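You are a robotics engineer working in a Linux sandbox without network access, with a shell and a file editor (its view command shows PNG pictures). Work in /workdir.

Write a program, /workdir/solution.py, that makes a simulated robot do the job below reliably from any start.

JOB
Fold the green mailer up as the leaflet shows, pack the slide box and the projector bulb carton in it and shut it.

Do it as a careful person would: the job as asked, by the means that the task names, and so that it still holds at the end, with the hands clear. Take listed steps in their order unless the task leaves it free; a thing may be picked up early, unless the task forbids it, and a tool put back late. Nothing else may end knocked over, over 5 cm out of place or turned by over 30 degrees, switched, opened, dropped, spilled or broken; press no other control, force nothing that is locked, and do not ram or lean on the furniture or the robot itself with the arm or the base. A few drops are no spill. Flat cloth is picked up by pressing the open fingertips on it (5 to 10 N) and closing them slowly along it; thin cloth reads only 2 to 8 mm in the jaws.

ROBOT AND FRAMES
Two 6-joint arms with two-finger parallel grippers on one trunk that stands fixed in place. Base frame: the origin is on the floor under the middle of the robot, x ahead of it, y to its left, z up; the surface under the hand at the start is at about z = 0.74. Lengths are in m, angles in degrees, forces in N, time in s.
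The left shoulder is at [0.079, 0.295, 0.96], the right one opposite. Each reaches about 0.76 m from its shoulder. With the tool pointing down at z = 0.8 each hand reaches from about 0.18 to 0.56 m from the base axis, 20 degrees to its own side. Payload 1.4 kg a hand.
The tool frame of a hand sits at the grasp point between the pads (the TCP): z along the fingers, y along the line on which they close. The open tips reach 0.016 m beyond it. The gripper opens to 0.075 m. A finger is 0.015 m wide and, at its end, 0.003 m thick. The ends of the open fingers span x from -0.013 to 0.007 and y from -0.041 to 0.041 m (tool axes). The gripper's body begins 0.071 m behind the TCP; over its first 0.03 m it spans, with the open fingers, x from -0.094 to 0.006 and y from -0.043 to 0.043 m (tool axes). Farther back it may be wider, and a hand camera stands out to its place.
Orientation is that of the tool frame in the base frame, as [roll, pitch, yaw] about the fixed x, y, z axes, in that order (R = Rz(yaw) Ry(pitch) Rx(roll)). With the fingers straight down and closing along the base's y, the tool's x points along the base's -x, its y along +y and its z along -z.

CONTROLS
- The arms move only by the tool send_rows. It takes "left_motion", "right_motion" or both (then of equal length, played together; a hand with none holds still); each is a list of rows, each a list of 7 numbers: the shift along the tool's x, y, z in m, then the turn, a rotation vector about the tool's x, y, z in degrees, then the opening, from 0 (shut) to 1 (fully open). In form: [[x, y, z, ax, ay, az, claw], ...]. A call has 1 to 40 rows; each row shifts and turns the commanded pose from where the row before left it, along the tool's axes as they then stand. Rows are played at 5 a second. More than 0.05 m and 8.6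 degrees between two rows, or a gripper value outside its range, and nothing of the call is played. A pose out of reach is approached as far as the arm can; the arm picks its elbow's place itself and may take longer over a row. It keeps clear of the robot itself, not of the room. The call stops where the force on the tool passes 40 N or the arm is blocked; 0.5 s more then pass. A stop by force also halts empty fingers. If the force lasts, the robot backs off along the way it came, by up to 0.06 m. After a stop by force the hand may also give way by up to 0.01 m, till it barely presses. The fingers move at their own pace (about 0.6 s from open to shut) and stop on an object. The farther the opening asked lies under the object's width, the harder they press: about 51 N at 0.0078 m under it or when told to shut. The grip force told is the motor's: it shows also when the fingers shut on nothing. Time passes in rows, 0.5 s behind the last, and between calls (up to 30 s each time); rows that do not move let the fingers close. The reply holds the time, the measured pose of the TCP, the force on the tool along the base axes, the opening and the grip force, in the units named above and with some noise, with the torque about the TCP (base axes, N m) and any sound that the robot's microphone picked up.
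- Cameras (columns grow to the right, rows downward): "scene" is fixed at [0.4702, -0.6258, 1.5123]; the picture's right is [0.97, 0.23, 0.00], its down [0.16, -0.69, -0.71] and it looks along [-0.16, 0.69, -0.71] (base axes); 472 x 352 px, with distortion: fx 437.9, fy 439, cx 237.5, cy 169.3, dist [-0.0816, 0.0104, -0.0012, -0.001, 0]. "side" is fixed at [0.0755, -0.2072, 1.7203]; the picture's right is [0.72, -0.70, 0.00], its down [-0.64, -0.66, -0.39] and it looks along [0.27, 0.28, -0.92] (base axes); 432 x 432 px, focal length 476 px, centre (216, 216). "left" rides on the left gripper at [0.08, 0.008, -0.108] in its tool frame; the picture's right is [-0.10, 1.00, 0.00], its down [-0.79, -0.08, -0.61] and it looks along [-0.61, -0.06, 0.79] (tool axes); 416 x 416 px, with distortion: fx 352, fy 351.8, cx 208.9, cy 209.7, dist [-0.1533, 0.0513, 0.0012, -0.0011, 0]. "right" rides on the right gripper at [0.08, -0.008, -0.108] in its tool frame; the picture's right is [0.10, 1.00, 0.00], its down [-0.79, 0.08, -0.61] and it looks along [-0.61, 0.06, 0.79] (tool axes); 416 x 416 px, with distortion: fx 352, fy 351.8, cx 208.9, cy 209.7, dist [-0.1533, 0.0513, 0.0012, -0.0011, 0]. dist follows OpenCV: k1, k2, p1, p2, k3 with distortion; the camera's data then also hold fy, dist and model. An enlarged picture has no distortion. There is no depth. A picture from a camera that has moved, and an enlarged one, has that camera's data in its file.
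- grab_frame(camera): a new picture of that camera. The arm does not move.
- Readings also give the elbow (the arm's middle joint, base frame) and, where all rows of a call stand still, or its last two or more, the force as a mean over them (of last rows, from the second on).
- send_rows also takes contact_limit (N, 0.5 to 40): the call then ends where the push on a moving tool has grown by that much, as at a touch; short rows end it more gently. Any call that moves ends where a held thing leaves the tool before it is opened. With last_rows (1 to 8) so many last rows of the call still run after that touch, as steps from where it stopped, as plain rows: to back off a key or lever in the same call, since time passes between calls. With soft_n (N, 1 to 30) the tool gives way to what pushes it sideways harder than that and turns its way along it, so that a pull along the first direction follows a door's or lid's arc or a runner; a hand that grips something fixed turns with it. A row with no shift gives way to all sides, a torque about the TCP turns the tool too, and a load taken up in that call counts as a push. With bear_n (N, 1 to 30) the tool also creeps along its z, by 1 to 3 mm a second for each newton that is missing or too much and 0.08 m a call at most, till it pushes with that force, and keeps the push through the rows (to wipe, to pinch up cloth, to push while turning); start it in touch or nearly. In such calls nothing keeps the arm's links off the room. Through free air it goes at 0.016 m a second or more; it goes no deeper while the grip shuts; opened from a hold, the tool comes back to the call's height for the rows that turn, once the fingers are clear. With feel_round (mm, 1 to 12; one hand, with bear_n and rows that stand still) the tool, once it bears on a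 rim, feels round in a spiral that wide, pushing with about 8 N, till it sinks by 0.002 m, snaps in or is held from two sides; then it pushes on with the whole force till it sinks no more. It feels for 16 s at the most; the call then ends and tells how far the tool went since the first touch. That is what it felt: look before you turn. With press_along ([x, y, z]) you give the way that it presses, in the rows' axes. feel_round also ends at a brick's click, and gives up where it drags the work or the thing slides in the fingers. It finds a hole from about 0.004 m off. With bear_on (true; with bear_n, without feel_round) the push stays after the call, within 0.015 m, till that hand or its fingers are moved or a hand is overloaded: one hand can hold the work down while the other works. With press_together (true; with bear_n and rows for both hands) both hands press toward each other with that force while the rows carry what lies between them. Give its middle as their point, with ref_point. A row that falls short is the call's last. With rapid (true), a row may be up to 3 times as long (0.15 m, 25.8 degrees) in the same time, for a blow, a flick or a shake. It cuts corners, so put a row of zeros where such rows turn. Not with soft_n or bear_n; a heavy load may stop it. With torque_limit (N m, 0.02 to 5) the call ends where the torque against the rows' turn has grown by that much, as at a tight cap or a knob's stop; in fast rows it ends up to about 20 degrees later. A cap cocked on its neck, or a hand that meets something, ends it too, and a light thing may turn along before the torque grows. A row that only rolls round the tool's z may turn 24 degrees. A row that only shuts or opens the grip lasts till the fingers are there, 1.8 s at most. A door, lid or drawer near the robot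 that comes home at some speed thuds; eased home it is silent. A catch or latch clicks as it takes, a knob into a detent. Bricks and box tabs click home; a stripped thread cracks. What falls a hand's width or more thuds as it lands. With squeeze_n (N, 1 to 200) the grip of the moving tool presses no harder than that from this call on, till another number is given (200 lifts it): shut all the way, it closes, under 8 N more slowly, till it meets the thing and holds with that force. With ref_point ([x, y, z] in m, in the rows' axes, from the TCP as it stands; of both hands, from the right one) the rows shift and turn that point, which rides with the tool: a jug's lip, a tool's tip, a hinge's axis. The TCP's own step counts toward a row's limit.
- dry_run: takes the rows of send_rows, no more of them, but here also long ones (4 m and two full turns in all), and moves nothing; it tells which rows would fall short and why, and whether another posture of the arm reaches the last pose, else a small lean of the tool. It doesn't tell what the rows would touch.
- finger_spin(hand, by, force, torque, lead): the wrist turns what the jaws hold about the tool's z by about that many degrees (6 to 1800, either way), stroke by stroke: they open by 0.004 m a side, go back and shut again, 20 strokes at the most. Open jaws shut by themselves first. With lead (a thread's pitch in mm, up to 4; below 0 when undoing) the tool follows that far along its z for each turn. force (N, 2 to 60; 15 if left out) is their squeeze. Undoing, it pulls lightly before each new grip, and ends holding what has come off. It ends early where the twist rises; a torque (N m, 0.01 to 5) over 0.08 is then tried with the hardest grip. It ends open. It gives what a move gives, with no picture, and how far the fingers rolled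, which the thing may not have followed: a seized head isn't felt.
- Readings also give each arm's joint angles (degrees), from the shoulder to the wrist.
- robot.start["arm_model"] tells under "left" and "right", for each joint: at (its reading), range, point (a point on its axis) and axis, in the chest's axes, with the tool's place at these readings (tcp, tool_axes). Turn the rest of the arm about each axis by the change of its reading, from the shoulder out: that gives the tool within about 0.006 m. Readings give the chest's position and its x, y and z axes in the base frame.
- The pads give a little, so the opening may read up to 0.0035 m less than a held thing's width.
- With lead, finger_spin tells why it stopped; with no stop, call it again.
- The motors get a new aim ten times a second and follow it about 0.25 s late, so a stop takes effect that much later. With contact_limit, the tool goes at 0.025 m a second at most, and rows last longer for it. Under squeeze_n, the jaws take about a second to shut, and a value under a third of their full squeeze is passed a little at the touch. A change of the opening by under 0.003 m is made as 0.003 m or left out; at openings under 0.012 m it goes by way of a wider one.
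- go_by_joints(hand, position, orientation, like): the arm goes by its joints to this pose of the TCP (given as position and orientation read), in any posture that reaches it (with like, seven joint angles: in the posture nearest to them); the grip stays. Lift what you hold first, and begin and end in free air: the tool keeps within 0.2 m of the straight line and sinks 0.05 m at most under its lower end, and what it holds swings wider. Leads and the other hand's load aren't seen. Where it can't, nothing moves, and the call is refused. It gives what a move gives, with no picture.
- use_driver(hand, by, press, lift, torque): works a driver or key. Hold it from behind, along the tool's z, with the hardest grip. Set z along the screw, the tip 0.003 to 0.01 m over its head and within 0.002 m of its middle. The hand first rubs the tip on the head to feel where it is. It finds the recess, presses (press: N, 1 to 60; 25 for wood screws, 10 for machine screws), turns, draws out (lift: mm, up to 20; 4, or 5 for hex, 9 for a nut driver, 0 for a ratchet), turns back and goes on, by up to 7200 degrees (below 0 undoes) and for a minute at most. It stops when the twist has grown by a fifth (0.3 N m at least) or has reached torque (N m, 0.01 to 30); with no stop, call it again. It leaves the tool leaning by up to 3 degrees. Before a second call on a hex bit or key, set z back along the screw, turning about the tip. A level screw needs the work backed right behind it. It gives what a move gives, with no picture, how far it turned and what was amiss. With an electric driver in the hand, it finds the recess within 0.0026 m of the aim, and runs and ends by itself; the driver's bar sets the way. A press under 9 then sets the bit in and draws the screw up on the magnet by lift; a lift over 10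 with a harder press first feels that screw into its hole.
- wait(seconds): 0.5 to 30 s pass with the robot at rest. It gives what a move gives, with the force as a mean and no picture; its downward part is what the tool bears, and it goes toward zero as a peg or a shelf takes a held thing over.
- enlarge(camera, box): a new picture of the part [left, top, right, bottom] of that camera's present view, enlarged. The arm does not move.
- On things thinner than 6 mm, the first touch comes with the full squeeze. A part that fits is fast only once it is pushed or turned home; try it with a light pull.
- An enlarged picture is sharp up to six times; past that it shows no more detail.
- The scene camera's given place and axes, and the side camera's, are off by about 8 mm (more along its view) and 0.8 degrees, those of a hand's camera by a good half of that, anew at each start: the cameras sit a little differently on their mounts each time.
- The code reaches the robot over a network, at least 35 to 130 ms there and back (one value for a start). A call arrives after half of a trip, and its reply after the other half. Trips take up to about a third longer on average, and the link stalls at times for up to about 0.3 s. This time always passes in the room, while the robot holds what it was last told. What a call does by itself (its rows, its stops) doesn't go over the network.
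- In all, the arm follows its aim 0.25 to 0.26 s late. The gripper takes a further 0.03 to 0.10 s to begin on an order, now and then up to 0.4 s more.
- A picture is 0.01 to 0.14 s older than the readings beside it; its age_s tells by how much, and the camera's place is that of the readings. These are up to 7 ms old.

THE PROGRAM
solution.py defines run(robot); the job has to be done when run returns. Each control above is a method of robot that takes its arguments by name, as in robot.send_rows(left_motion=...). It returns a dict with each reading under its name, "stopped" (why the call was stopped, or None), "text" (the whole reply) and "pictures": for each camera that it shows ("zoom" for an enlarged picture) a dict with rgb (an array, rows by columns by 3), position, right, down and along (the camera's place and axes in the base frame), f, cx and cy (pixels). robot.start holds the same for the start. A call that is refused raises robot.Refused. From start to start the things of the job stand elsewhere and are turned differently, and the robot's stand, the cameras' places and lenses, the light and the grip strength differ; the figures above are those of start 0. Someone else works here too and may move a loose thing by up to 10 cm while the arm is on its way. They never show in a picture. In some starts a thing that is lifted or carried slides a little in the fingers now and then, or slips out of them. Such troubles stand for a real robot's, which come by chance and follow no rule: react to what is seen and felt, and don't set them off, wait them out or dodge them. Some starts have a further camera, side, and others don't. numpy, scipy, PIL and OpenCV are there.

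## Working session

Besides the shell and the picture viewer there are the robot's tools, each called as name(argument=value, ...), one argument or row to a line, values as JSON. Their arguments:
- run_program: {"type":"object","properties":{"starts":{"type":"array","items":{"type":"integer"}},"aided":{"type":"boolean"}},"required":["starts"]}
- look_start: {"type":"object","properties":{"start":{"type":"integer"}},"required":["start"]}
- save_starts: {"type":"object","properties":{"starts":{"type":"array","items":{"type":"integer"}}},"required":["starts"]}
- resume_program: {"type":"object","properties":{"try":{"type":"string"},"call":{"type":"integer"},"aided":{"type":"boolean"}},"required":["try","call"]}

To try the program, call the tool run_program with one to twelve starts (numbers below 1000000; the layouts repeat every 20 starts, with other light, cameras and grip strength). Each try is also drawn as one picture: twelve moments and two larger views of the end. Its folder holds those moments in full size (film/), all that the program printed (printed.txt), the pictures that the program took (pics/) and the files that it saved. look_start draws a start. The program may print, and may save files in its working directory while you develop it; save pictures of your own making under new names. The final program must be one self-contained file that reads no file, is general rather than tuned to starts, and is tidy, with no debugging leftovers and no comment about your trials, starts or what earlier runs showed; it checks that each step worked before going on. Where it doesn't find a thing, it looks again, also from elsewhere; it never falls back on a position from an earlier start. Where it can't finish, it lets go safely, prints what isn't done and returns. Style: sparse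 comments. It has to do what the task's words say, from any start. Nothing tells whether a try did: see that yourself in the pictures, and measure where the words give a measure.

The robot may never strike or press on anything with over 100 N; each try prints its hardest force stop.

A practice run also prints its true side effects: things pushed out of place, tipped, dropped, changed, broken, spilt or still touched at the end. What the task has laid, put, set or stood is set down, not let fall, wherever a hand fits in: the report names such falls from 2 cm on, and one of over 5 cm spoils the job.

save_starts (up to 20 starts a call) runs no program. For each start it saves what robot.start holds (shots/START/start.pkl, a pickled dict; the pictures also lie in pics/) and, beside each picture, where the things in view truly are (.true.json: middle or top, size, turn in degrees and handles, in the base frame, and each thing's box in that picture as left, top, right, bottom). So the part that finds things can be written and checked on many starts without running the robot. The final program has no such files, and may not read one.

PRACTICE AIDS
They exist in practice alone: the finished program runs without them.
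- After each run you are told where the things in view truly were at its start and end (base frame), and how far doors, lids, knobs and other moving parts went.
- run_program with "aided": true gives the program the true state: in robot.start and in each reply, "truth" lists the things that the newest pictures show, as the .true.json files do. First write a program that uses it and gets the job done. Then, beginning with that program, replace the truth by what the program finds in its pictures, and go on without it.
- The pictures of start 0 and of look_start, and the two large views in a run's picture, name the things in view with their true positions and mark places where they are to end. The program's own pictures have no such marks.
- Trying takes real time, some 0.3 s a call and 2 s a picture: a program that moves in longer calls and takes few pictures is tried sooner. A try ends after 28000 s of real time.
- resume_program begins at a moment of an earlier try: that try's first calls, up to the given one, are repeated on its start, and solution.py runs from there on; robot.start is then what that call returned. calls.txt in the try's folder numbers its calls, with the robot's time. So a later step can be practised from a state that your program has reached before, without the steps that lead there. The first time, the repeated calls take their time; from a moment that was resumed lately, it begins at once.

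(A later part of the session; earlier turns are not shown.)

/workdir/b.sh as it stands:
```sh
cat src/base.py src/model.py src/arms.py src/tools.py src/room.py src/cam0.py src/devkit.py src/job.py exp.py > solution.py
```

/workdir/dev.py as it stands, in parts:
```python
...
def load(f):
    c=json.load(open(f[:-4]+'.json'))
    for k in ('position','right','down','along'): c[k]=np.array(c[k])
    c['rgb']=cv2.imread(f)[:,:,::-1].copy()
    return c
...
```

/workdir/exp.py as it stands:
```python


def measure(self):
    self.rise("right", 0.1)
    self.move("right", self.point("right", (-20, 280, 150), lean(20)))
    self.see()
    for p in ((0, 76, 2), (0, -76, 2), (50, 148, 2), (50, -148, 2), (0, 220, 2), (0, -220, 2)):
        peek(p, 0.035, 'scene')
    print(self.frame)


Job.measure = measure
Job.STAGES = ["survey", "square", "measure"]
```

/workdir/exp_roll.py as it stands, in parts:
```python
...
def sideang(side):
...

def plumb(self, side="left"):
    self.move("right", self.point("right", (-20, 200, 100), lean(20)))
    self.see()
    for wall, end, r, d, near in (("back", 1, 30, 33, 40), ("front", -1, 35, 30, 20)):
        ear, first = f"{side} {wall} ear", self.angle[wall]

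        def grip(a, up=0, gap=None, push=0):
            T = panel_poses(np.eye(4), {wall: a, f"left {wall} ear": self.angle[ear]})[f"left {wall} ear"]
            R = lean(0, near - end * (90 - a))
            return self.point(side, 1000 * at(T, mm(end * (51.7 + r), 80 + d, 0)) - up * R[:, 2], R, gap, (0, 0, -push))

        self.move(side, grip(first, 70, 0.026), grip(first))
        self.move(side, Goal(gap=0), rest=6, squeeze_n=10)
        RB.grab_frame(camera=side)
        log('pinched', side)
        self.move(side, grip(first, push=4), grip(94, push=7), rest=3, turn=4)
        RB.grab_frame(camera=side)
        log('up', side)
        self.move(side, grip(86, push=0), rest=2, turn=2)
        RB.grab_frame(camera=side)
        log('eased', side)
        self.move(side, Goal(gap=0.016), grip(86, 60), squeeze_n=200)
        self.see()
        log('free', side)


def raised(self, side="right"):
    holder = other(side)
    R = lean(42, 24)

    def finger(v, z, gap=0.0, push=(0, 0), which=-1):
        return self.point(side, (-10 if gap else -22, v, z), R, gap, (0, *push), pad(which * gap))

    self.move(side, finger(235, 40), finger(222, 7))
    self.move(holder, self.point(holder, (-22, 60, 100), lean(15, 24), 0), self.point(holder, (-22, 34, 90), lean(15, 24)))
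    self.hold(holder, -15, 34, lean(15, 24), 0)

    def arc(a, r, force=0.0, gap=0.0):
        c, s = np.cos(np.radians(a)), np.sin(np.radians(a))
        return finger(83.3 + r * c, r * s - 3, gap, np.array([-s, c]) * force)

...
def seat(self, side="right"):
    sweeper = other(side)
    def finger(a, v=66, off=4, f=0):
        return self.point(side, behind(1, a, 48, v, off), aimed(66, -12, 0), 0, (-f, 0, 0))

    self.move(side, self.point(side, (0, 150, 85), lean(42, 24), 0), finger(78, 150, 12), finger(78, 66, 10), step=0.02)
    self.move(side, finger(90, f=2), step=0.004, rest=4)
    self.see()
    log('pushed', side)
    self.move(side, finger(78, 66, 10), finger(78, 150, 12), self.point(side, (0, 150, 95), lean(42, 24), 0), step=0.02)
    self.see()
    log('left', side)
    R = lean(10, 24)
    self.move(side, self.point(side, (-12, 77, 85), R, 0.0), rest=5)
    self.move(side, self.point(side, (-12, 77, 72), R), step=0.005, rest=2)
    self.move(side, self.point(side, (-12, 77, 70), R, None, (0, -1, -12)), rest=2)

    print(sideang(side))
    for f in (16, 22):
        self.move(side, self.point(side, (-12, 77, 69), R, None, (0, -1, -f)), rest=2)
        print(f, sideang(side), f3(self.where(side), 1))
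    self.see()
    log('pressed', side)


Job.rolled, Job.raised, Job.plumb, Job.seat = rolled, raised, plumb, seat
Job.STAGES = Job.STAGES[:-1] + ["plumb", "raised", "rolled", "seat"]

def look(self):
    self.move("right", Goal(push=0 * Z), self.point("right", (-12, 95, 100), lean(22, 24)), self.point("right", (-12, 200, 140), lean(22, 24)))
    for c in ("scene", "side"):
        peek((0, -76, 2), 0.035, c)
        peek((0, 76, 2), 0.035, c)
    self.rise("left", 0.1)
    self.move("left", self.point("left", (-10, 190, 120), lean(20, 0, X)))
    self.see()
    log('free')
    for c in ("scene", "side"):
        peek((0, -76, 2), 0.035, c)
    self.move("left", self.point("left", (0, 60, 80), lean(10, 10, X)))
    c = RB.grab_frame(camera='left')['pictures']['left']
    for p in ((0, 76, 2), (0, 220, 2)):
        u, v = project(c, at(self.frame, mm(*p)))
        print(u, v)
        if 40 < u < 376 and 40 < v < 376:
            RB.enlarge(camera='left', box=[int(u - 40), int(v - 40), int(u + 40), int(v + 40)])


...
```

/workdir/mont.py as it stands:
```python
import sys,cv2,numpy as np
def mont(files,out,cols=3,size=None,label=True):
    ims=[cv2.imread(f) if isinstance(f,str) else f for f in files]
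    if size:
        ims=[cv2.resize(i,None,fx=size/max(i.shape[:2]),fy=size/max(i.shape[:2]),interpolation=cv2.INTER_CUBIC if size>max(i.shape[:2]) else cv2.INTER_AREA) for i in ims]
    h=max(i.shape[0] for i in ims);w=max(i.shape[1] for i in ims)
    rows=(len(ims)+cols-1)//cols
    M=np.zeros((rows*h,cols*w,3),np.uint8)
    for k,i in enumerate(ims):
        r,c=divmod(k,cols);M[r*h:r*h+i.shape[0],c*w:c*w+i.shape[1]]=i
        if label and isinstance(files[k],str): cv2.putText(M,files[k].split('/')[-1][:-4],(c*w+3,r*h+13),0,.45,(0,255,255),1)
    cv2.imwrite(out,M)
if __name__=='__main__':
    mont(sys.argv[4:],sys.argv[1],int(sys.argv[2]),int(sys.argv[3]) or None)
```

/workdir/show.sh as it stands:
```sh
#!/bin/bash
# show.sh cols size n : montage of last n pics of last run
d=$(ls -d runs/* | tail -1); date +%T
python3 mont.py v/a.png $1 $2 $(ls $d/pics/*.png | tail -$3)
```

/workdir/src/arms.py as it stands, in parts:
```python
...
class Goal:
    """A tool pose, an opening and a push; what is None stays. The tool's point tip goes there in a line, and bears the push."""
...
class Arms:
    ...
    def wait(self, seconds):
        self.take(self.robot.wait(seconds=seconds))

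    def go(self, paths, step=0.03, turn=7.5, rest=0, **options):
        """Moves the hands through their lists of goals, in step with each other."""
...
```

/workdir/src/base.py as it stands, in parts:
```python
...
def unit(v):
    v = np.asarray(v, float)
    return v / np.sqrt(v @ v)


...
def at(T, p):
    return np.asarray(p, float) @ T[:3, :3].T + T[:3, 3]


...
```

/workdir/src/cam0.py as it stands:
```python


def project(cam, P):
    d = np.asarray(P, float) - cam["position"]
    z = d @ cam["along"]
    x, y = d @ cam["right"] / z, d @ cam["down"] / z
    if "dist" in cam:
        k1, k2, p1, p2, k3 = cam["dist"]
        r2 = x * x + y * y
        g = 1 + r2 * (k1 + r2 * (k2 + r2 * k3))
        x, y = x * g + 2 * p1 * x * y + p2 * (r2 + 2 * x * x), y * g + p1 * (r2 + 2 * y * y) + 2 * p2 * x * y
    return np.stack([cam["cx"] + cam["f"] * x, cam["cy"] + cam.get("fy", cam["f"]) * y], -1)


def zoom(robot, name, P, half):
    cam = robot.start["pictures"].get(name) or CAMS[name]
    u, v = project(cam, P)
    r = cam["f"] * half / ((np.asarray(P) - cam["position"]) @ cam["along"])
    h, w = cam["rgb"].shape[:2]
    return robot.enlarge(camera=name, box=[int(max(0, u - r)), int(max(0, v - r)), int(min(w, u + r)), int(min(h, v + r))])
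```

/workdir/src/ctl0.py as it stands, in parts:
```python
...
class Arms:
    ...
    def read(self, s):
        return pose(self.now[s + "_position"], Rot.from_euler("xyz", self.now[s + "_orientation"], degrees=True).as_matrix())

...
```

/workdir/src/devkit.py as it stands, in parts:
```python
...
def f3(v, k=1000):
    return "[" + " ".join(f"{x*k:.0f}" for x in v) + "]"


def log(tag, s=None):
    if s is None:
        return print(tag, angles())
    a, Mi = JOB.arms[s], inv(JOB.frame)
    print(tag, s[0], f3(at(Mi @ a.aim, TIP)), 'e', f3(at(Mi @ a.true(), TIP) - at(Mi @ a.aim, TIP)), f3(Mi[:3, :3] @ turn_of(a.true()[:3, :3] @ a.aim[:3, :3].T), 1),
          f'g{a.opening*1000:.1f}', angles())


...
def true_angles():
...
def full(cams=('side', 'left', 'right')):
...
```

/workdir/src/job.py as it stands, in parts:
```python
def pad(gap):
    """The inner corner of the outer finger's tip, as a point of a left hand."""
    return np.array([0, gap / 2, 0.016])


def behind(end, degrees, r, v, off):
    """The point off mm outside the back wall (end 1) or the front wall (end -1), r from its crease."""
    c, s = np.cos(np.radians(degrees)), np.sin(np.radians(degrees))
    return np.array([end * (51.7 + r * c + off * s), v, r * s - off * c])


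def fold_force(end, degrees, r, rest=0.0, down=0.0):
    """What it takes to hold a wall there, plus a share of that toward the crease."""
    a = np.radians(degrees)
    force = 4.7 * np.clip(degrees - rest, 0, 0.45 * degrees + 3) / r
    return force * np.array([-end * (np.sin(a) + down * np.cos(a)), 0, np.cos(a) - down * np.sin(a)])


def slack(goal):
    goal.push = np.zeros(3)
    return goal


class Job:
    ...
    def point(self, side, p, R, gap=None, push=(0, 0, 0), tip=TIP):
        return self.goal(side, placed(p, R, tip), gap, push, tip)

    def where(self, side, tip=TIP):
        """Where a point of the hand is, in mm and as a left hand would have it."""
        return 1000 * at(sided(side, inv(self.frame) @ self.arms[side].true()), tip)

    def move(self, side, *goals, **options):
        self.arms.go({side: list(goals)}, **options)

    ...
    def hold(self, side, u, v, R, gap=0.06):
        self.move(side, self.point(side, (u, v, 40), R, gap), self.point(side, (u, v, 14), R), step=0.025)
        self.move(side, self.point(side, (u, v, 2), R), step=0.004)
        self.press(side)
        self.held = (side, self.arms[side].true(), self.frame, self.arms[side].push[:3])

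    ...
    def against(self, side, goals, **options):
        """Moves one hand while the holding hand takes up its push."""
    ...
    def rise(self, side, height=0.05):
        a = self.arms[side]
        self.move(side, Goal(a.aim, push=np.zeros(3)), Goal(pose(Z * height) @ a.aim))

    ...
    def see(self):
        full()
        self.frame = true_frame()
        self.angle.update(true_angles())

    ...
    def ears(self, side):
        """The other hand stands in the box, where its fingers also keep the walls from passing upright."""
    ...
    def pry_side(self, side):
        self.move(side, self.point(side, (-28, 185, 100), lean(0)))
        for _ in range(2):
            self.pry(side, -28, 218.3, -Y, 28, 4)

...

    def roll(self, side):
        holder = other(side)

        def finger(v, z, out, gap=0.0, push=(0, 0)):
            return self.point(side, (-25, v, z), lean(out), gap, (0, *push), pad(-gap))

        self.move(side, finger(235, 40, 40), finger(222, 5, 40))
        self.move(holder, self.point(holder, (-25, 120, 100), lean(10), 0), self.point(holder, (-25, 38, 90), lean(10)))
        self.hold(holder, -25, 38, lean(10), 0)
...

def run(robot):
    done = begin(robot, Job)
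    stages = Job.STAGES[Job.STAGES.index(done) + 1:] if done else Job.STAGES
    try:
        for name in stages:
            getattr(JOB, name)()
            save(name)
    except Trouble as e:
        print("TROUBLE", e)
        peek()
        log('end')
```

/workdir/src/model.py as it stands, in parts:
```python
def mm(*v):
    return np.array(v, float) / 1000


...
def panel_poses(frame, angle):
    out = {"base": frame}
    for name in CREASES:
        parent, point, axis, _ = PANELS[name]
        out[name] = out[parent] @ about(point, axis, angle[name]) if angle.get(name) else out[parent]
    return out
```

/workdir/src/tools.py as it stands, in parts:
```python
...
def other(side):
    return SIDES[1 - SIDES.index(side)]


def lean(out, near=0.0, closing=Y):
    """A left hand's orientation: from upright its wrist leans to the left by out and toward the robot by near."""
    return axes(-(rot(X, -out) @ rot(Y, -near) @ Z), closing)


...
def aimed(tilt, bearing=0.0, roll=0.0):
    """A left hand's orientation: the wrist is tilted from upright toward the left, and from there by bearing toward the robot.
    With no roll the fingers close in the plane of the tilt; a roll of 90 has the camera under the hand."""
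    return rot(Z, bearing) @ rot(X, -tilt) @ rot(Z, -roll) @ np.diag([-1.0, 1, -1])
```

resume_program(
  try="047_start18",
  call=17,
  aided=true,
)

```text
start 18: the program ran to its end; ended at 36 s after 13 calls; force stops 0; side effects: none; picture: runs/093_start18/film.png
truly, at the start (base frame, m): green mailer middle [0.336, -0.103, 0.741], turned -91.0 degrees; slide box middle [0.49, 0.253, 0.749], turned -8.0 degrees; green mailer inside top [0.34, -0.103, 0.743], turned -91.0 degrees; projector bulb carton middle [0.543, -0.367, 0.749], turned -74.0 degrees; pump strainer middle [0.375, 0.65, 0.904], turned -90.0 degrees; pump housing middle [0.384, 0.642, 0.869], turned -90.0 degrees; pump gasket middle [0.375, 0.65, 0.841], turned -90.0 degrees; scrap tray middle [0.45, 0.415, 0.754], turned -90.0 degrees; worn impeller middle [0.27, 0.46, 0.753], turned -90.0 degrees; pump motor middle [0.375, 0.65, 0.828], turned -90.0 degrees; knurled panel nut middle [0.26, -0.551, 0.755], turned -90.0 degrees; knurled panel nut middle [0.26, -0.609, 0.755], turned -90.0 degrees; cartridge fuse middle [0.321, -0.58, 0.761], turned -90.0 degrees; cartridge fuse middle [0.369, -0.58, 0.761], turned -90.0 degrees; fuse parts board middle [0.35, -0.58, 0.752], turned -90.0 degrees; main plug middle [0.44, -0.58, 0.772], turned -90.0 degrees
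truly, at the end (base frame, m): green mailer middle [0.305, -0.019, 0.741], turned -94.0 degrees; slide box middle [0.464, 0.287, 0.749], turned 0.0 degrees; green mailer inside top [0.309, -0.019, 0.743], turned -94.0 degrees; projector bulb carton middle [0.543, -0.367, 0.749], turned -74.0 degrees; scrap tray middle [0.45, 0.415, 0.754], turned -90.0 degrees; green mailer right inner wall middle [0.292, -0.205, 0.742], turned to 0.1 degrees (shut 90.0, open 0.0); green mailer right wall top middle [0.294, -0.17, 0.742], turned to -0.1 degrees (shut 90.0, open 0.0); green mailer left inner wall middle [0.318, 0.167, 0.742], turned to 0.0 degrees (shut 90.0, open 0.0); green mailer left wall top middle [0.316, 0.133, 0.742], turned to 0.0 degrees (shut 90.0, open 0.0); green mailer right outer wall middle [0.297, -0.135, 0.742], turned to 0.0 degrees (shut 90.0, open 0.0); green mailer left lid wing middle [0.478, 0.065, 0.742], turned to 0.0 degrees (shut 90.0, open 0.0); green mailer left back ear middle [0.395, 0.078, 0.742], turned to 0.1 degrees (shut 90.0, open 0.0); green mailer right front ear middle [0.216, -0.115, 0.742], turned to 0.0 degrees (shut 90.0, open 0.0); green mailer left outer wall middle [0.313, 0.097, 0.742], turned to 0.0 degrees (shut 90.0, open 0.0); green mailer right back ear middle [0.38, -0.127, 0.742], turned to 0.2 degrees (shut 90.0, open 0.0); worn impeller middle [0.27, 0.46, 0.753], turned -90.0 degrees
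truly, parts that move: green mailer left inner wall turns from 90 (shut) to 0 (open) degrees: -0 at the start, -0 to -0 on the way, 0 at the end; green mailer left wall top turns from 90 (shut) to 0 (open) degrees: -0 at the start, -0 to -0 on the way, 0 at the end; green mailer left lid wing turns from 90 (shut) to 0 (open) degrees: 0 at the start, 0 to 0 on the way, 0 at the end; green mailer left back ear turns from 90 (shut) to 0 (open) degrees: 0 at the start, 0 to 0.1 on the way, 0.1 at the end; green mailer left outer wall turns from 90 (shut) to 0 (open) degrees: -0 at the start, -0 to -0 on the way, 0 at the end; green mailer back wall turns from 90 (shut) to 0 (open) degrees: -0 at the start, -0 to -0 on the way, 0 at the end; green mailer front wall turns from 90 (shut) to 0 (open) degrees: 0 at the start, 0 to 0.1 on the way, 0.1 at the end; green mailer right outer wall turns from 90 (shut) to 0 (open) degrees: -0 at the start, -0 to 0.1 on the way, 0 at the end
[[ 0.99756405  0.06975647  0.          0.305     ]
 [-0.06975647  0.99756405  0.         -0.019     ]
 [ 0.          0.          1.          0.7415    ]
 [ 0.          0.          0.          1.        ]]
== measure done at call 30, t=36
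```

```bash
cd /workdir; ./show.sh 3 500 7; ls runs/093_start18/pics; cat runs/093_start18/pics/$(ls runs/093_start18/pics | grep json | tail -1)
```

```text
01:33:07
026_side.json
026_side.png
027_left.json
027_left.png
028_right.json
028_right.png
029_zoom.json
029_zoom.png
030_zoom.json
030_zoom.png
031_zoom.json
031_zoom.png
032_zoom.json
032_zoom.png
033_zoom.json
033_zoom.png
034_zoom.json
034_zoom.png
035_zoom.json
035_zoom.png
{"position": [0.6854, 0.6132, 1.5347], "right": [-0.8918, 0.4524, 0.0], "down": [0.3179, 0.6267, -0.7115], "along": [-0.3218, -0.6345, -0.7027], "f": 6016.3, "cx": 403.6, "cy": 660.7, "age_s": 0.043}
```

View /workdir/v/a.png

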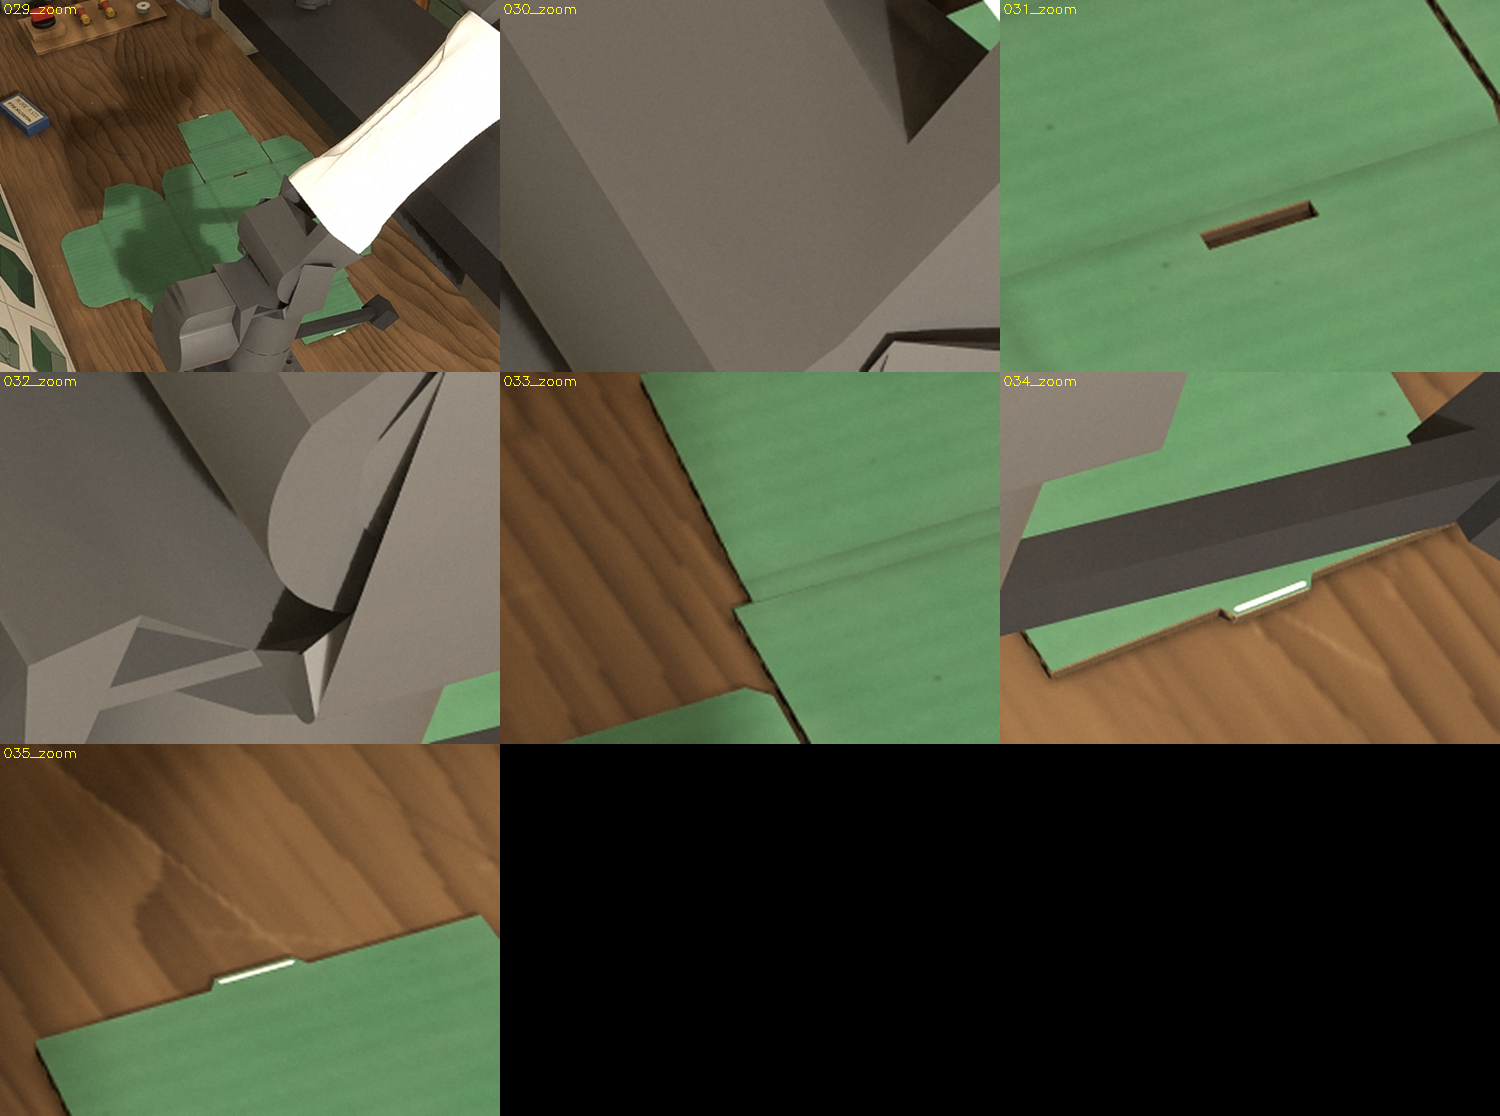

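```bash
cd /workdir; python3 - <<'E'
import json,numpy as np,cv2
def back(n,pts,off):
    c=json.load(open(f'runs/093_start18/pics/{n}_zoom.json')); im=cv2.imread(f'runs/093_start18/pics/{n}_zoom.png'); k=im.shape[1]/500
    out=[]
    for x,y in pts:
        x=(x-off[0])*k;y=(y-off[1])*k
        d=np.array(c['along'])+np.array(c['right'])*(x-c['cx'])/c['f']+np.array(c['down'])*(y-c['cy'])/c['f']
        P=np.array(c['position'])+d*(0.743-c['position'][2])/d[2]
        out.append(P[:2]*1000)
    return np.array(out)
slot=back('031',[(1200,236),(1310,201),(1319,215),(1209,250),(1250,207)],(1000,0))
step=back('033',[(733,608),(751,602),(900,555),(900,536)],(500,372))
tl=back('034',[(1236,609),(1305,584),(1050,672),(1455,523),(1233,614),(1311,585)],(1000,372))
tr=back('035',[(220,982),(294,962),(37,1041),(480,915),(215,979),(292,956)],(0,744))
o=(tl[:2].mean(0)+tr[:2].mean(0))/2; v=tl[:2].mean(0)-tr[:2].mean(0); v/=np.linalg.norm(v); u=np.array([v[1],-v[0]])
for n,a in (('slot',slot),('step',step),('tl',tl),('tr',tr)):
    print(n,np.c_[(a-o)@u,(a-o)@v].round(1).tolist())
E
```

```text
slot [[11.3, -78.5], [-10.9, -78.9], [-10.9, -74.9], [11.2, -74.5], [-0.2, -81.8]]
step [[53.5, -148.4], [49.8, -148.6], [19.1, -149.6], [17.1, -154.5]]
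tl [[7.5, 219.8], [-7.5, 220.0], [46.6, 218.2], [-41.2, 219.3], [8.5, 220.5], [-8.4, 220.7]]
tr [[7.6, -220.0], [-7.6, -219.8], [45.7, -217.7], [-45.9, -218.6], [8.2, -221.1], [-7.9, -221.6]]
```

```bash
cd /workdir; cp exp_roll.py exp.py; python3 - <<'E'
s=open('exp.py').read()
a=s.index("    R = lean(10, 24)\n    self.move(side, self.point(side, (-12, 77, 85), R, 0.0), rest=5)")
b=s.index("Job.rolled, Job.raised")
s=s[:a]+'''    R = lean(10, 24)
    self.move(side, self.point(side, (-12, 77, 85), R, 0.0), rest=5)
    self.move(side, self.point(side, (-12, 77, 71), R), step=0.005, rest=2)
    for f, b, z, d in ((5, 4, 4, 4), (9, 5, 9, 0), (14, 5, 12, 0), (20, 5, 12, 0), (25, 4, 12, 0)):
        self.arms.go({sweeper: self.point(sweeper, (-8, -73, z), lean(40 if z > 5 else 35, 23), 0, (0, -b, -d)), side: self.point(side, (-12, 77, 69), R, None, (0, -0.5 * b, -f))}, rest=4)
        print(f, b, sideang(side), true_angles().get('back'), f3(self.where(side), 1), f3(self.where(sweeper), 1), self.arms[side].force, self.arms[sweeper].force)
    self.see()
    log('pressed', side)


'''+s[b:s.index("def look(self)")]
open('exp.py','w').write(s)
E
sh b.sh
```

```text
(no output)
```

resume_program(
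  try="085_start18",
  call=284,
  aided=true,
)

```text
start 18: the program ran to its end; ended at 449 s after 28 calls; force stops 0; side effects: ml box right roll is still touched; ml box right inner is still touched; ml box lid is still touched; picture: runs/094_start18/film.png
truly, at the start (base frame, m): green mailer middle [0.336, -0.103, 0.741], turned -91.0 degrees; slide box middle [0.49, 0.253, 0.749], turned -8.0 degrees; green mailer inside top [0.34, -0.103, 0.743], turned -91.0 degrees; projector bulb carton middle [0.543, -0.367, 0.749], turned -74.0 degrees; pump strainer middle [0.375, 0.65, 0.904], turned -90.0 degrees; pump housing middle [0.384, 0.642, 0.869], turned -90.0 degrees; pump gasket middle [0.375, 0.65, 0.841], turned -90.0 degrees; scrap tray middle [0.45, 0.415, 0.754], turned -90.0 degrees; worn impeller middle [0.27, 0.46, 0.753], turned -90.0 degrees; pump motor middle [0.375, 0.65, 0.828], turned -90.0 degrees; knurled panel nut middle [0.26, -0.551, 0.755], turned -90.0 degrees; knurled panel nut middle [0.26, -0.609, 0.755], turned -90.0 degrees; cartridge fuse middle [0.321, -0.58, 0.761], turned -90.0 degrees; cartridge fuse middle [0.369, -0.58, 0.761], turned -90.0 degrees; fuse parts board middle [0.35, -0.58, 0.752], turned -90.0 degrees; main plug middle [0.44, -0.58, 0.772], turned -90.0 degrees
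truly, at the end (base frame, m): green mailer middle [0.403, -0.035, 0.742], turned -94.0 degrees; slide box middle [0.461, 0.286, 0.749], turned -1.0 degrees; green mailer inside top [0.407, -0.036, 0.743], turned -94.0 degrees; projector bulb carton middle [0.543, -0.367, 0.749], turned -74.0 degrees; green mailer right inner wall middle [0.398, -0.112, 0.776], turned to 100.0 degrees (shut 90.0, open 0.0); green mailer right wall top middle [0.397, -0.115, 0.807], turned to 80.3 degrees (shut 90.0, open 0.0); green mailer right front ear middle [0.367, -0.113, 0.773], turned to 90.0 degrees (shut 90.0, open 0.0); green mailer right outer wall middle [0.397, -0.118, 0.774], turned to 90.4 degrees (shut 90.0, open 0.0); green mailer front wall middle [0.351, -0.031, 0.774], turned to 87.9 degrees (shut 90.0, open 0.0); green mailer right lid wing middle [0.454, -0.136, 0.856], turned to 0.1 degrees (shut 90.0, open 0.0); green mailer back wall middle [0.456, -0.04, 0.774], turned to 87.1 degrees (shut 90.0, open 0.0); green mailer lid middle [0.461, -0.04, 0.856], turned to -0.6 degrees (shut 90.0, open 0.0); green mailer left front ear middle [0.38, 0.046, 0.773], turned to 90.3 degrees (shut 90.0, open 0.0); green mailer left back ear middle [0.44, 0.042, 0.774], turned to 88.5 degrees (shut 90.0, open 0.0); green mailer tuck flap middle [0.466, -0.04, 0.935], turned to 0.0 degrees (shut 90.0, open 0.0); green mailer left outer wall middle [0.412, 0.08, 0.742], turned to 0.3 degrees (shut 90.0, open 0.0)
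truly, parts that move: green mailer right inner wall turns from 90 (shut) to 0 (open) degrees: 110 at the start, 100 to 110.6 on the way, 100 at the end; green mailer right outer wall turns from 90 (shut) to 0 (open) degrees: 89.9 at the start, 89.9 to 90.4 on the way, 90.4 at the end; green mailer right front ear turns from 90 (shut) to 0 (open) degrees: 89.8 at the start, 89.5 to 90.5 on the way, 90 at the end; green mailer right wall top turns from 90 (shut) to 0 (open) degrees: 68.8 at the start, 68.1 to 80.3 on the way, 80.3 at the end; green mailer front wall turns from 90 (shut) to 0 (open) degrees: 84 at the start, 83.9 to 87.9 on the way, 87.9 at the end; green mailer right lid wing turns from 90 (shut) to 0 (open) degrees: 0.1 at the start, 0.1 to 0.1 on the way, 0.1 at the end; green mailer back wall turns from 90 (shut) to 0 (open) degrees: 80.1 at the start, 80.1 to 87.2 on the way, 87.1 at the end; green mailer lid turns from 90 (shut) to 0 (open) degrees: -0.7 at the start, -0.7 to -0.6 on the way, -0.6 at the end
pushed r [57 -65 48] e [4 -2 -3] [-0 -2 0] g0.0 ba=87 fr=84 Lbaea=88 Lfrea=90 Lliwi=-1 Rfrea=90 Rin=111 Rou=90 Rto=68 | [0.403, -0.035, 0.741] y-4 t0
left r [-0 -150 95] e [0 0 -0] [-0 -0 0] g0.0 ba=87 fr=84 Lbaea=88 Lfrea=90 Lliwi=-1 Rfrea=90 Rin=111 Rou=90 Rto=68 | [0.403, -0.035, 0.741] y-4 t0
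5 4 90.4 71.4 107.9 83.4 [-12 74 69] [-14 -73 7] [-0.56 -1.85  7.98] [-2.46  6.16  5.32]
9 5 90.4 75.7 104.5 83.4 [-12 74 69] [-14 -73 8] [ 0.18 -1.67 10.93] [ 1.05  2.16 -2.11]
14 5 90.4 77.8 102.4 83.4 [-11 73 70] [-14 -73 8] [ 0.11 -2.01 15.23] [ 0.99  2.59 -2.65]
20 5 90.4 79.9 100.4['heard: click'] 86.8 [-12 74 69] [-14 -73 8] [-0.04 -2.09 21.79] [ 0.85  2.84 -2.2 ]
25 4 90.4 80.1 100.2 87.0 [-12 75 65] [-13 -73 9] [ 0.76 -1.21 24.82] [ 1.24  1.26 -1.48]
pressed r [-12 -77 69] e [-0 2 -4] [0 0 0] g0.0 ba=87 fr=88 Lbaea=88 Lfrea=90 Rfrea=90 Rin=100 Rou=90 Rto=80 | [0.403, -0.035, 0.742] y-4 t0
== seat done at call 312, t=449
```

```bash
cd /workdir; python3 - <<'E'
s=open('exp.py').read()
a=s.index("    def finger(a, v=66, off=4, f=0):")
b=s.index("    R = lean(10, 24)\n    self.move(side, self.point(side, (-12, 77, 85), R, 0.0), rest=5)")
s=s[:a]+s[b:]
s=s.replace("""    self.see()
    log('pressed', side)
""","""    self.arms.go({sweeper: self.point(sweeper, (-8, -62, 16), lean(40, 23)), side: self.point(side, (-12, 77, 68), R, None, (0, 0, -12))})
    self.move(sweeper, self.point(sweeper, (-8, -20, 70), lean(25, 23)), self.point(sweeper, (-20, 150, 120), lean(25, 20)))
    print(sideang(side))
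    self.move(side, self.point(side, (-12, 77, 66), lean(-2, 24), None, (0, 0, -20)), rest=3)
    print(sideang(side))
    self.rise(side, 0.05)
    self.move(side, self.point(side, (-20, 170, 120), lean(25, 20)))
    self.see()
    log('pressed', side)
""")
open('exp.py','w').write(s)
E
sh b.sh
```

```text
(no output)
```

resume_program(
  try="085_start18",
  call=284,
  aided=true,
)

```text
start 18: the program ran to its end; ended at 448 s after 24 calls; force stops 0; side effects: none; picture: runs/095_start18/film.png
truly, at the start (base frame, m): green mailer middle [0.336, -0.103, 0.741], turned -91.0 degrees; slide box middle [0.49, 0.253, 0.749], turned -8.0 degrees; green mailer inside top [0.34, -0.103, 0.743], turned -91.0 degrees; projector bulb carton middle [0.543, -0.367, 0.749], turned -74.0 degrees; pump strainer middle [0.375, 0.65, 0.904], turned -90.0 degrees; pump housing middle [0.384, 0.642, 0.869], turned -90.0 degrees; pump gasket middle [0.375, 0.65, 0.841], turned -90.0 degrees; scrap tray middle [0.45, 0.415, 0.754], turned -90.0 degrees; worn impeller middle [0.27, 0.46, 0.753], turned -90.0 degrees; pump motor middle [0.375, 0.65, 0.828], turned -90.0 degrees; knurled panel nut middle [0.26, -0.551, 0.755], turned -90.0 degrees; knurled panel nut middle [0.26, -0.609, 0.755], turned -90.0 degrees; cartridge fuse middle [0.321, -0.58, 0.761], turned -90.0 degrees; cartridge fuse middle [0.369, -0.58, 0.761], turned -90.0 degrees; fuse parts board middle [0.35, -0.58, 0.752], turned -90.0 degrees; main plug middle [0.44, -0.58, 0.772], turned -90.0 degrees
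truly, at the end (base frame, m): green mailer middle [0.404, -0.034, 0.741], turned -94.0 degrees; slide box middle [0.461, 0.286, 0.749], turned -1.0 degrees; green mailer inside top [0.408, -0.034, 0.743], turned -94.0 degrees; projector bulb carton middle [0.543, -0.367, 0.749], turned -74.0 degrees; green mailer left lid wing middle [0.48, 0.057, 0.855], turned to -1.0 degrees (shut 90.0, open 0.0); green mailer right wall top middle [0.399, -0.114, 0.808], turned to 72.9 degrees (shut 90.0, open 0.0); green mailer left front ear middle [0.377, 0.048, 0.775], turned to 90.3 degrees (shut 90.0, open 0.0); green mailer right lid wing middle [0.466, -0.134, 0.855], turned to 0.1 degrees (shut 90.0, open 0.0); green mailer left back ear middle [0.443, 0.044, 0.776], turned to 88.5 degrees (shut 90.0, open 0.0); green mailer left wall top middle [0.414, 0.117, 0.742], turned to -0.0 degrees (shut 90.0, open 0.0); green mailer left inner wall middle [0.417, 0.152, 0.742], turned to 0.0 degrees (shut 90.0, open 0.0); green mailer left outer wall middle [0.412, 0.082, 0.742], turned to 0.3 degrees (shut 90.0, open 0.0); green mailer right outer wall middle [0.398, -0.117, 0.774], turned to 89.7 degrees (shut 90.0, open 0.0); green mailer right front ear middle [0.366, -0.112, 0.775], turned to 89.4 degrees (shut 90.0, open 0.0); green mailer right inner wall middle [0.399, -0.11, 0.777], turned to 106.2 degrees (shut 90.0, open 0.0); green mailer right back ear middle [0.432, -0.116, 0.776], turned to 89.4 degrees (shut 90.0, open 0.0)
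truly, parts that move: green mailer right inner wall turns from 90 (shut) to 0 (open) degrees: 110 at the start, 104.4 to 112.7 on the way, 106.2 at the end; green mailer right outer wall turns from 90 (shut) to 0 (open) degrees: 89.9 at the start, 89.7 to 90.4 on the way, 89.7 at the end; green mailer right front ear turns from 90 (shut) to 0 (open) degrees: 89.8 at the start, 89.4 to 90 on the way, 89.4 at the end; green mailer right wall top turns from 90 (shut) to 0 (open) degrees: 68.8 at the start, 67.2 to 74.8 on the way, 72.9 at the end; green mailer front wall turns from 90 (shut) to 0 (open) degrees: 84 at the start, 83.9 to 84 on the way, 83.9 at the end; green mailer right lid wing turns from 90 (shut) to 0 (open) degrees: 0.1 at the start, 0.1 to 0.1 on the way, 0.1 at the end; green mailer back wall turns from 90 (shut) to 0 (open) degrees: 80.1 at the start, 80.1 to 81.5 on the way, 81.5 at the end; green mailer lid turns from 90 (shut) to 0 (open) degrees: -0.7 at the start, -0.7 to -0.6 on the way, -0.6 at the end
5 4 90.1 67.3 112.6 80.5 [-13 76 69] [-14 -74 7] [-0.51 -1.97  6.88] [-2.43  6.14  5.01]
9 5 90.1 67.2 112.7 80.6 [-13 75 70] [-14 -74 8] [-0.16 -2.46 10.68] [ 1.16  1.98 -1.67]
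14 5 90.2 67.5 112.4 80.7 [-11 74 70] [-14 -74 9] [ 0.71 -2.07 15.74] [ 0.65  3.09 -1.97]
20 5 90.2 69.2 110.8 80.9 [-13 75 69] [-14 -74 9] [ 0.67 -2.02 21.23] [ 0.55  2.96 -1.86]
25 4 90.3 70.9 109.2 81.1 [-13 76 66] [-13 -74 9] [ 1.27 -1.15 25.34] [ 0.59  2.12 -1.95]
90.4 71.6 107.5
90.3 74.8 104.4
pressed r [-20 -170 120] e [2 0 -0] [0 -0 0] g0.0 Lbaea=88 Lfrea=90 Lliwi=-1 Rbaea=89 Rfrea=89 Rin=106 Rou=90 Rto=73 | [0.404, -0.034, 0.741] y-4 t0
== seat done at call 308, t=448
```

```bash
cd /workdir; cp exp.py exp_roll.py; cat > exp.py <<'E'


def harder(self):
    def finger(a, v=64, off=6, extra=0):
        R = aimed(*(np.interp(a, (50, 57, 70, 90, 110, 140), k) for k in ((79, 78, 69, 65, 52, 45), (-9, -15, -23, -27, -37, -46), (0, -3, -14, -3, -4, 0))))
        f = fold_force(1, a, 52, 55, np.interp(a, (70, 90), (0, 0.3)))
        return self.point("left", behind(1, a, 52, v, off), R, 0, f + extra * unit(f + 1e-9))

    self.see()
    first = self.angle["back"] - 6
    self.move("left", self.point("left", (0, 200, 120), lean(30), 0), self.point("left", (85, 180, 50), aimed(70, -5), 0), finger(first, 150, 11), finger(first, 64, 8), step=0.02)
    for asked, extra in ((156, 0), (160, 5), (165, 10)):
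        self.against("left", [finger(a) for a in np.linspace(first + 4, 150, 10)] + [finger(asked, extra=extra)])
        self.arms.wait(15)
        full()
        log(f'fold {asked:.0f}', 'left')
        print(self.arms['left'].force)
        self.against("left", [finger(150)] + [slack(finger(a)) for a in np.linspace(asked, 68, 9)[1:]])
        self.see()
        log('rest', 'left')


Job.harder = harder
Job.STAGES = Job.STAGES[:8] + ["harder"]
E
sh b.sh
```

```text
(no output)
```

resume_program(
  try="055_start18",
  call=123,
  aided=true,
)

```text
start 18: the program ran to its end; ended at 299 s after 39 calls; force stops 0; side effects: ml box right inner is still touched; picture: runs/096_start18/film.png
truly, at the start (base frame, m): green mailer middle [0.336, -0.103, 0.741], turned -91.0 degrees; slide box middle [0.49, 0.253, 0.749], turned -8.0 degrees; green mailer inside top [0.34, -0.103, 0.743], turned -91.0 degrees; projector bulb carton middle [0.543, -0.367, 0.749], turned -74.0 degrees; pump strainer middle [0.375, 0.65, 0.904], turned -90.0 degrees; pump housing middle [0.384, 0.642, 0.869], turned -90.0 degrees; pump gasket middle [0.375, 0.65, 0.841], turned -90.0 degrees; scrap tray middle [0.45, 0.415, 0.754], turned -90.0 degrees; worn impeller middle [0.27, 0.46, 0.753], turned -90.0 degrees; pump motor middle [0.375, 0.65, 0.828], turned -90.0 degrees; knurled panel nut middle [0.26, -0.551, 0.755], turned -90.0 degrees; knurled panel nut middle [0.26, -0.609, 0.755], turned -90.0 degrees; cartridge fuse middle [0.321, -0.58, 0.761], turned -90.0 degrees; cartridge fuse middle [0.369, -0.58, 0.761], turned -90.0 degrees; fuse parts board middle [0.35, -0.58, 0.752], turned -90.0 degrees; main plug middle [0.44, -0.58, 0.772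], turned -90.0 degrees
truly, at the end (base frame, m): green mailer middle [0.393, -0.008, 0.742], turned -89.0 degrees; slide box middle [0.461, 0.286, 0.749], turned -1.0 degrees; green mailer inside top [0.397, -0.008, 0.743], turned -89.0 degrees; projector bulb carton middle [0.543, -0.367, 0.749], turned -74.0 degrees; green mailer right inner wall middle [0.396, -0.194, 0.741], turned to 0.9 degrees (shut 90.0, open 0.0); green mailer right wall top middle [0.396, -0.16, 0.741], turned to -0.8 degrees (shut 90.0, open 0.0); green mailer left back ear middle [0.448, 0.096, 0.772], turned to -7.3 degrees (shut 90.0, open 0.0); green mailer left lid wing middle [0.453, 0.089, 0.856], turned to -0.8 degrees (shut 90.0, open 0.0); green mailer right outer wall middle [0.395, -0.124, 0.742], turned to -0.0 degrees (shut 90.0, open 0.0); green mailer back wall middle [0.447, -0.007, 0.774], turned to 85.1 degrees (shut 90.0, open 0.0); green mailer right front ear middle [0.34, -0.111, 0.772], turned to -0.7 degrees (shut 90.0, open 0.0); green mailer lid middle [0.454, -0.007, 0.856], turned to 0.1 degrees (shut 90.0, open 0.0); green mailer right back ear middle [0.452, -0.109, 0.772], turned to -7.3 degrees (shut 90.0, open 0.0); green mailer left outer wall middle [0.391, 0.108, 0.742], turned to 0.0 degrees (shut 90.0, open 0.0); green mailer left wall top middle [0.391, 0.144, 0.742], turned to -0.0 degrees (shut 90.0, open 0.0); green mailer right lid wing middle [0.456, -0.102, 0.856], turned to 0.1 degrees (shut 90.0, open 0.0)
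truly, parts that move: green mailer left inner wall turns from 90 (shut) to 0 (open) degrees: -0 at the start, -0 to 0.1 on the way, 0.1 at the end; green mailer left wall top turns from 90 (shut) to 0 (open) degrees: -0 at the start, -0.1 to 0.6 on the way, -0 at the end; green mailer left lid wing turns from 90 (shut) to 0 (open) degrees: 0 at the start, -1.3 to 0.4 on the way, -0.8 at the end; green mailer left back ear turns from 90 (shut) to 0 (open) degrees: 0 at the start, -18.8 to 10.9 on the way, -7.3 at the end; green mailer left outer wall turns from 90 (shut) to 0 (open) degrees: -0 at the start, -1 to 1.6 on the way, 0 at the end; green mailer back wall turns from 90 (shut) to 0 (open) degrees: -0 at the start, -0 to 144.7 on the way, 85.1 at the end; green mailer front wall turns from 90 (shut) to 0 (open) degrees: 0 at the start, 0 to 142.9 on the way, 85.1 at the end; green mailer right outer wall turns from 90 (shut) to 0 (open) degrees: -0 at the start, -0.1 to 1.1 on the way, -0 at the end
~1 ~7 ~13 ~1 ~2 ~4 ~5 ~7 ~4 ~8 ~5 ~9 ~5 ~9 ~4 ~8 ~5 ~9 ~4 ~8 ~4 ~8 ~3 ~7 ~3 ~6 ~4 ~3 fold 156 l [7 64 27] e [16 1 -3] [-1 -4 0] g0.0 ba=139 Lbaea=-6 Lfrea=-1 Lliwi=-1 li=1 Rbaea=-6 Rfrea=-1 Rin=1 | [0.403, -0.009, 0.741] y-2 t0
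[-2.77  2.21  7.03]
~4 ~3 ~5 ~6 ~7 ~8 ~4 ~8 ~4 ~8 ~5 ~9 ~5 ~9 rest l [81 63 46] e [-2 1 2] [-0 0 -0] g0.0 ba=82 Lbaea=-1 Lfrea=-1 Lliwi=-1 Rbaea=-1 Rfrea=-1 Rin=1 Rto=-1 | [0.4, -0.009, 0.742] y-1 t0
~6 ~4 ~8 ~4 ~7 ~4 ~7 ~4 ~7 ~4 ~7 ~3 ~6 ~3 ~5 ~2 ~4 ~3 ~1 ~1 fold 160 l [5 64 23] e [20 1 -5] [-1 -5 0] g0.0 ba=142 Lbaea=-12 Lfrea=-1 Lliwi=-1 Rbaea=-12 Rfrea=-1 | [0.4, -0.009, 0.741] y-1 t0
[-4.28  2.92 12.31]
~2 ~3 ~2 ~4 ~5 ~6 ~6 ~4 ~7 ~3 ~7 ~4 ~7 ~7 rest l [81 62 46] e [-2 1 -2] [-0 1 0] g0.0 ba=83 Lbaea=-1 Lfrea=-1 Lliwi=-1 Rbaea=-1 Rfrea=-1 Rin=1 Rto=-1 | [0.397, -0.008, 0.742] y0 t0
~5 ~3 ~6 ~3 ~6 ~3 ~6 ~3 ~6 ~3 ~6 ~2 ~5 ~2 ~4 ~3 ~1 fold 165 l [3 64 19] e [25 1 -5] [-1 -7 -0] g0.0 ba=145 Lbaea=-19 Lfrea=-1 Lliwi=-1 Rbaea=-19 Rfrea=-1 Rin=1 Rto=-1 | [0.397, -0.008, 0.741] y0 t0
[ 0.76  1.57 16.88]
~1 ~1 ~1 ~2 ~3 ~4 ~5 ~5 ~3 ~5 ~3 ~6 ~6 rest l [82 63 46] e [-1 1 3] [-0 0 0] g0.0 ba=85 Lbaea=-7 Lliwi=-1 Rbaea=-7 Rfrea=-1 Rin=1 Rto=-1 | [0.393, -0.008, 0.742] y1 t0
== harder done at call 162, t=299
```

```bash
cd /workdir; python3 - <<'E'
s=open('src/job.py').read()
a=s.index("    def roll(self, side):")
b=s.index("def run(robot)")
s=s[:a]+'''    def plumb(self, side="left"):
        """Pulls the back wall and the front wall upright by their ears."""
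        self.move("right", self.point("right", (-20, 200, 100), lean(20)))
        self.see()
        for wall, end, r, d, near in (("back", 1, 30, 33, 40), ("front", -1, 35, 30, 20)):
            first = self.angle[wall]

            def grip(a, up=0, gap=None, push=0):
                T = panel_poses(np.eye(4), {wall: a, f"left {wall} ear": 92})[f"left {wall} ear"]
                R = lean(0, near - end * (90 - a))
                return self.point(side, 1000 * at(T, mm(end * (51.7 + r), 80 + d, 0)) - up * R[:, 2], R, gap, (0, 0, -push))

            self.move(side, grip(first, 70, 0.034), grip(first))
            self.move(side, Goal(gap=0), rest=6, squeeze_n=10)
            self.move(side, grip(first, push=4), grip(94, push=7), rest=8, turn=4)
            self.move(side, grip(87, push=2), rest=2, turn=2)
            self.move(side, Goal(gap=0.016), rest=2, squeeze_n=200)
            self.move(side, grip(87), grip(87, 60))
            self.see()
            log('free', side)

    def raise_flap(self, side):
        """Stands the side flap up against the ears, then bends its top strip over with a fork of two fingers."""
        holder, R = other(side), lean(42, 24)

        def finger(v, z, gap=0.0, push=(0, 0), which=-1):
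            return self.point(side, (-10 if gap else -22, v, z), R, gap, (0, *push), pad(which * gap))

        def arc(a, r, force=0.0, gap=0.0):
            c, s = np.cos(np.radians(a)), np.sin(np.radians(a))
            return finger(83.3 + r * c, r * s - 3, gap, np.array([-s, c]) * force)

        self.move(side, finger(235, 110), finger(235, 40), finger(222, 7))
        self.move(holder, self.point(holder, (-22, 60, 110), lean(15, 24), 0), self.point(holder, (-22, 34, 90), lean(15, 24)))
        self.hold(holder, -15, 34, lean(15, 24), 0)
        self.against(side, [arc(a, np.interp(a, (5, 35), (125, 116)), min(a / 30, 1.2)) for a in range(5, 106, 10)])
        print(sideang(side))
        self.against(side, [arc(80, 116), arc(55, 112), arc(40, 100), arc(40, 88, 0, 0.028)] + [arc(a, 88, 1, 0.028) for a in (55, 70, 85)])
        print(sideang(side))
        for v, z, f in ((92, 61, (-2, 0)), (86, 59, (-3, -2)), (85, 55, (-3, -4)), (85, 52, (-2, -6))):
            self.against(side, [finger(v, z, 0.028, f, 1)], rest=2)
            print(sideang(side), f3(self.where(side, pad(0.028)), 1), end=' | ')
        self.see()
        log('raised', side)

    def sweep_in(self, side):
        """The other hand sweeps the inner wall down against the ears and plants itself at its foot."""
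        sweeper, tip = other(side), pad(0.028)
        self.rise(sweeper, 0.08)
        for v, z, out, f, back, height, down in ((-24, 85, 20, (0, 0), 2, 50, 5), (-26, 40, 25, (0, -1), 2, 47, 3), (-45, 18, 30, (-1, -1), 2, 45, 2),
                                                 (-64, 10, 35, (-3, -1), 3, 45, 1), (-71, 8, 35, (-7, -2), 6, 47, 0), (-72, 4, 35, (-7, -6), 5, 47, 0),
                                                 (-72, 4, 35, (-4, -10), 2, 47, 0)):
            self.arms.go({sweeper: self.point(sweeper, (-8, v, z), lean(out, 23), 0, (0, *f)),
                          side: self.point(side, (-10, 85, height), lean(42, 24), None, (0, -back, -down), tip)}, step=0.012, rest=2)
            print(sideang(side), f3(self.where(sweeper), 1), f3(self.where(side, tip), 1), end=' | ')
        self.move(side, Goal(push=0 * Z), self.point(side, (-10, 95, 85), lean(42, 24)))
        self.see()
        log('held', side)

    def prop_back(self, side):
        def finger(a, v=66, off=4, f=0):
            return self.point(side, behind(1, a, 48, v, off), aimed(66, -12, 0), 0, (-f, 0, 0))

        clear = self.point(side, (0, 150, 90), lean(42, 24), 0)
        self.move(side, clear, finger(78, 150, 12), finger(78, 66, 10), step=0.02)
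        self.move(side, finger(90, f=2), step=0.004, rest=4)
        self.move(side, finger(78, 66, 10), finger(78, 150, 12), clear, step=0.02)
        self.see()
        log('propped', side)

    def seat(self, side):
        """Presses on the top strip while the other hand keeps the tab over its slot. Tells whether it clicked."""
        sweeper, R = other(side), lean(10, 24)
        self.move(side, self.point(side, (-12, 77, 85), R, 0.0), rest=5)
        self.move(side, self.point(side, (-12, 77, 71), R), step=0.005, rest=2)
        for f, b, z, d in ((5, 4, 4, 4), (9, 5, 9, 0), (14, 5, 12, 0), (20, 5, 12, 0), (24, 4, 12, 0)):
            self.arms.go({sweeper: self.point(sweeper, (-8, -73, z), lean(40 if z > 5 else 35, 23), 0, (0, -b, -d)),
                          side: self.point(side, (-12, 77, 69), R, None, (0, -0.5 * b, -f))}, rest=4)
            print(f, b, sideang(side), true_angles().get('back'), f3(self.where(side), 1), f3(self.where(sweeper), 1))
        self.arms.go({sweeper: self.point(sweeper, (-8, -62, 16), lean(40, 23)), side: self.point(side, (-12, 77, 68), R, None, (0, 0, -12))})
        self.move(sweeper, self.point(sweeper, (-8, -20, 70), lean(25, 23)), self.point(sweeper, (-8, 20, 110), lean(25, 23)), self.point(sweeper, (-20, 150, 120), lean(25, 20)))
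        print(sideang(side))
        self.move(side, self.point(side, (-12, 77, 66), lean(-2, 24), None, (0, 0, -20)), rest=3)
        print(sideang(side))
        self.rise(side, 0.05)
        self.move(side, self.point(side, (-20, 170, 120), lean(25, 20)))
        self.see()
        log('pressed', side)

    def raised(self):
        self.raise_flap("right")

    def rolled(self):
        self.sweep_in("right")

    def seat_right(self):
        self.prop_back("right")
        self.seat("right")

    def pry_left(self):
        self.pry_side("left")

    def raised_left(self):
        self.raise_flap("left")

    def rolled_left(self):
        self.sweep_in("left")

    def seat_left(self):
        self.seat("left")

    STAGES = "survey square pry_back raise_back over_back shift pry_front fold_front left_ears right_ears pry_right plumb raised rolled seat_right pry_left raised_left rolled_left seat_left".split()


'''+s[b:]
open('src/job.py','w').write(s)
r=open('exp_roll.py').read()
open('src/devkit.py','a').write(r[:r.index("def plumb")].rstrip()+"\n")
open('exp.py','w').write("")
E
sh b.sh
```

```text
(no output)
```

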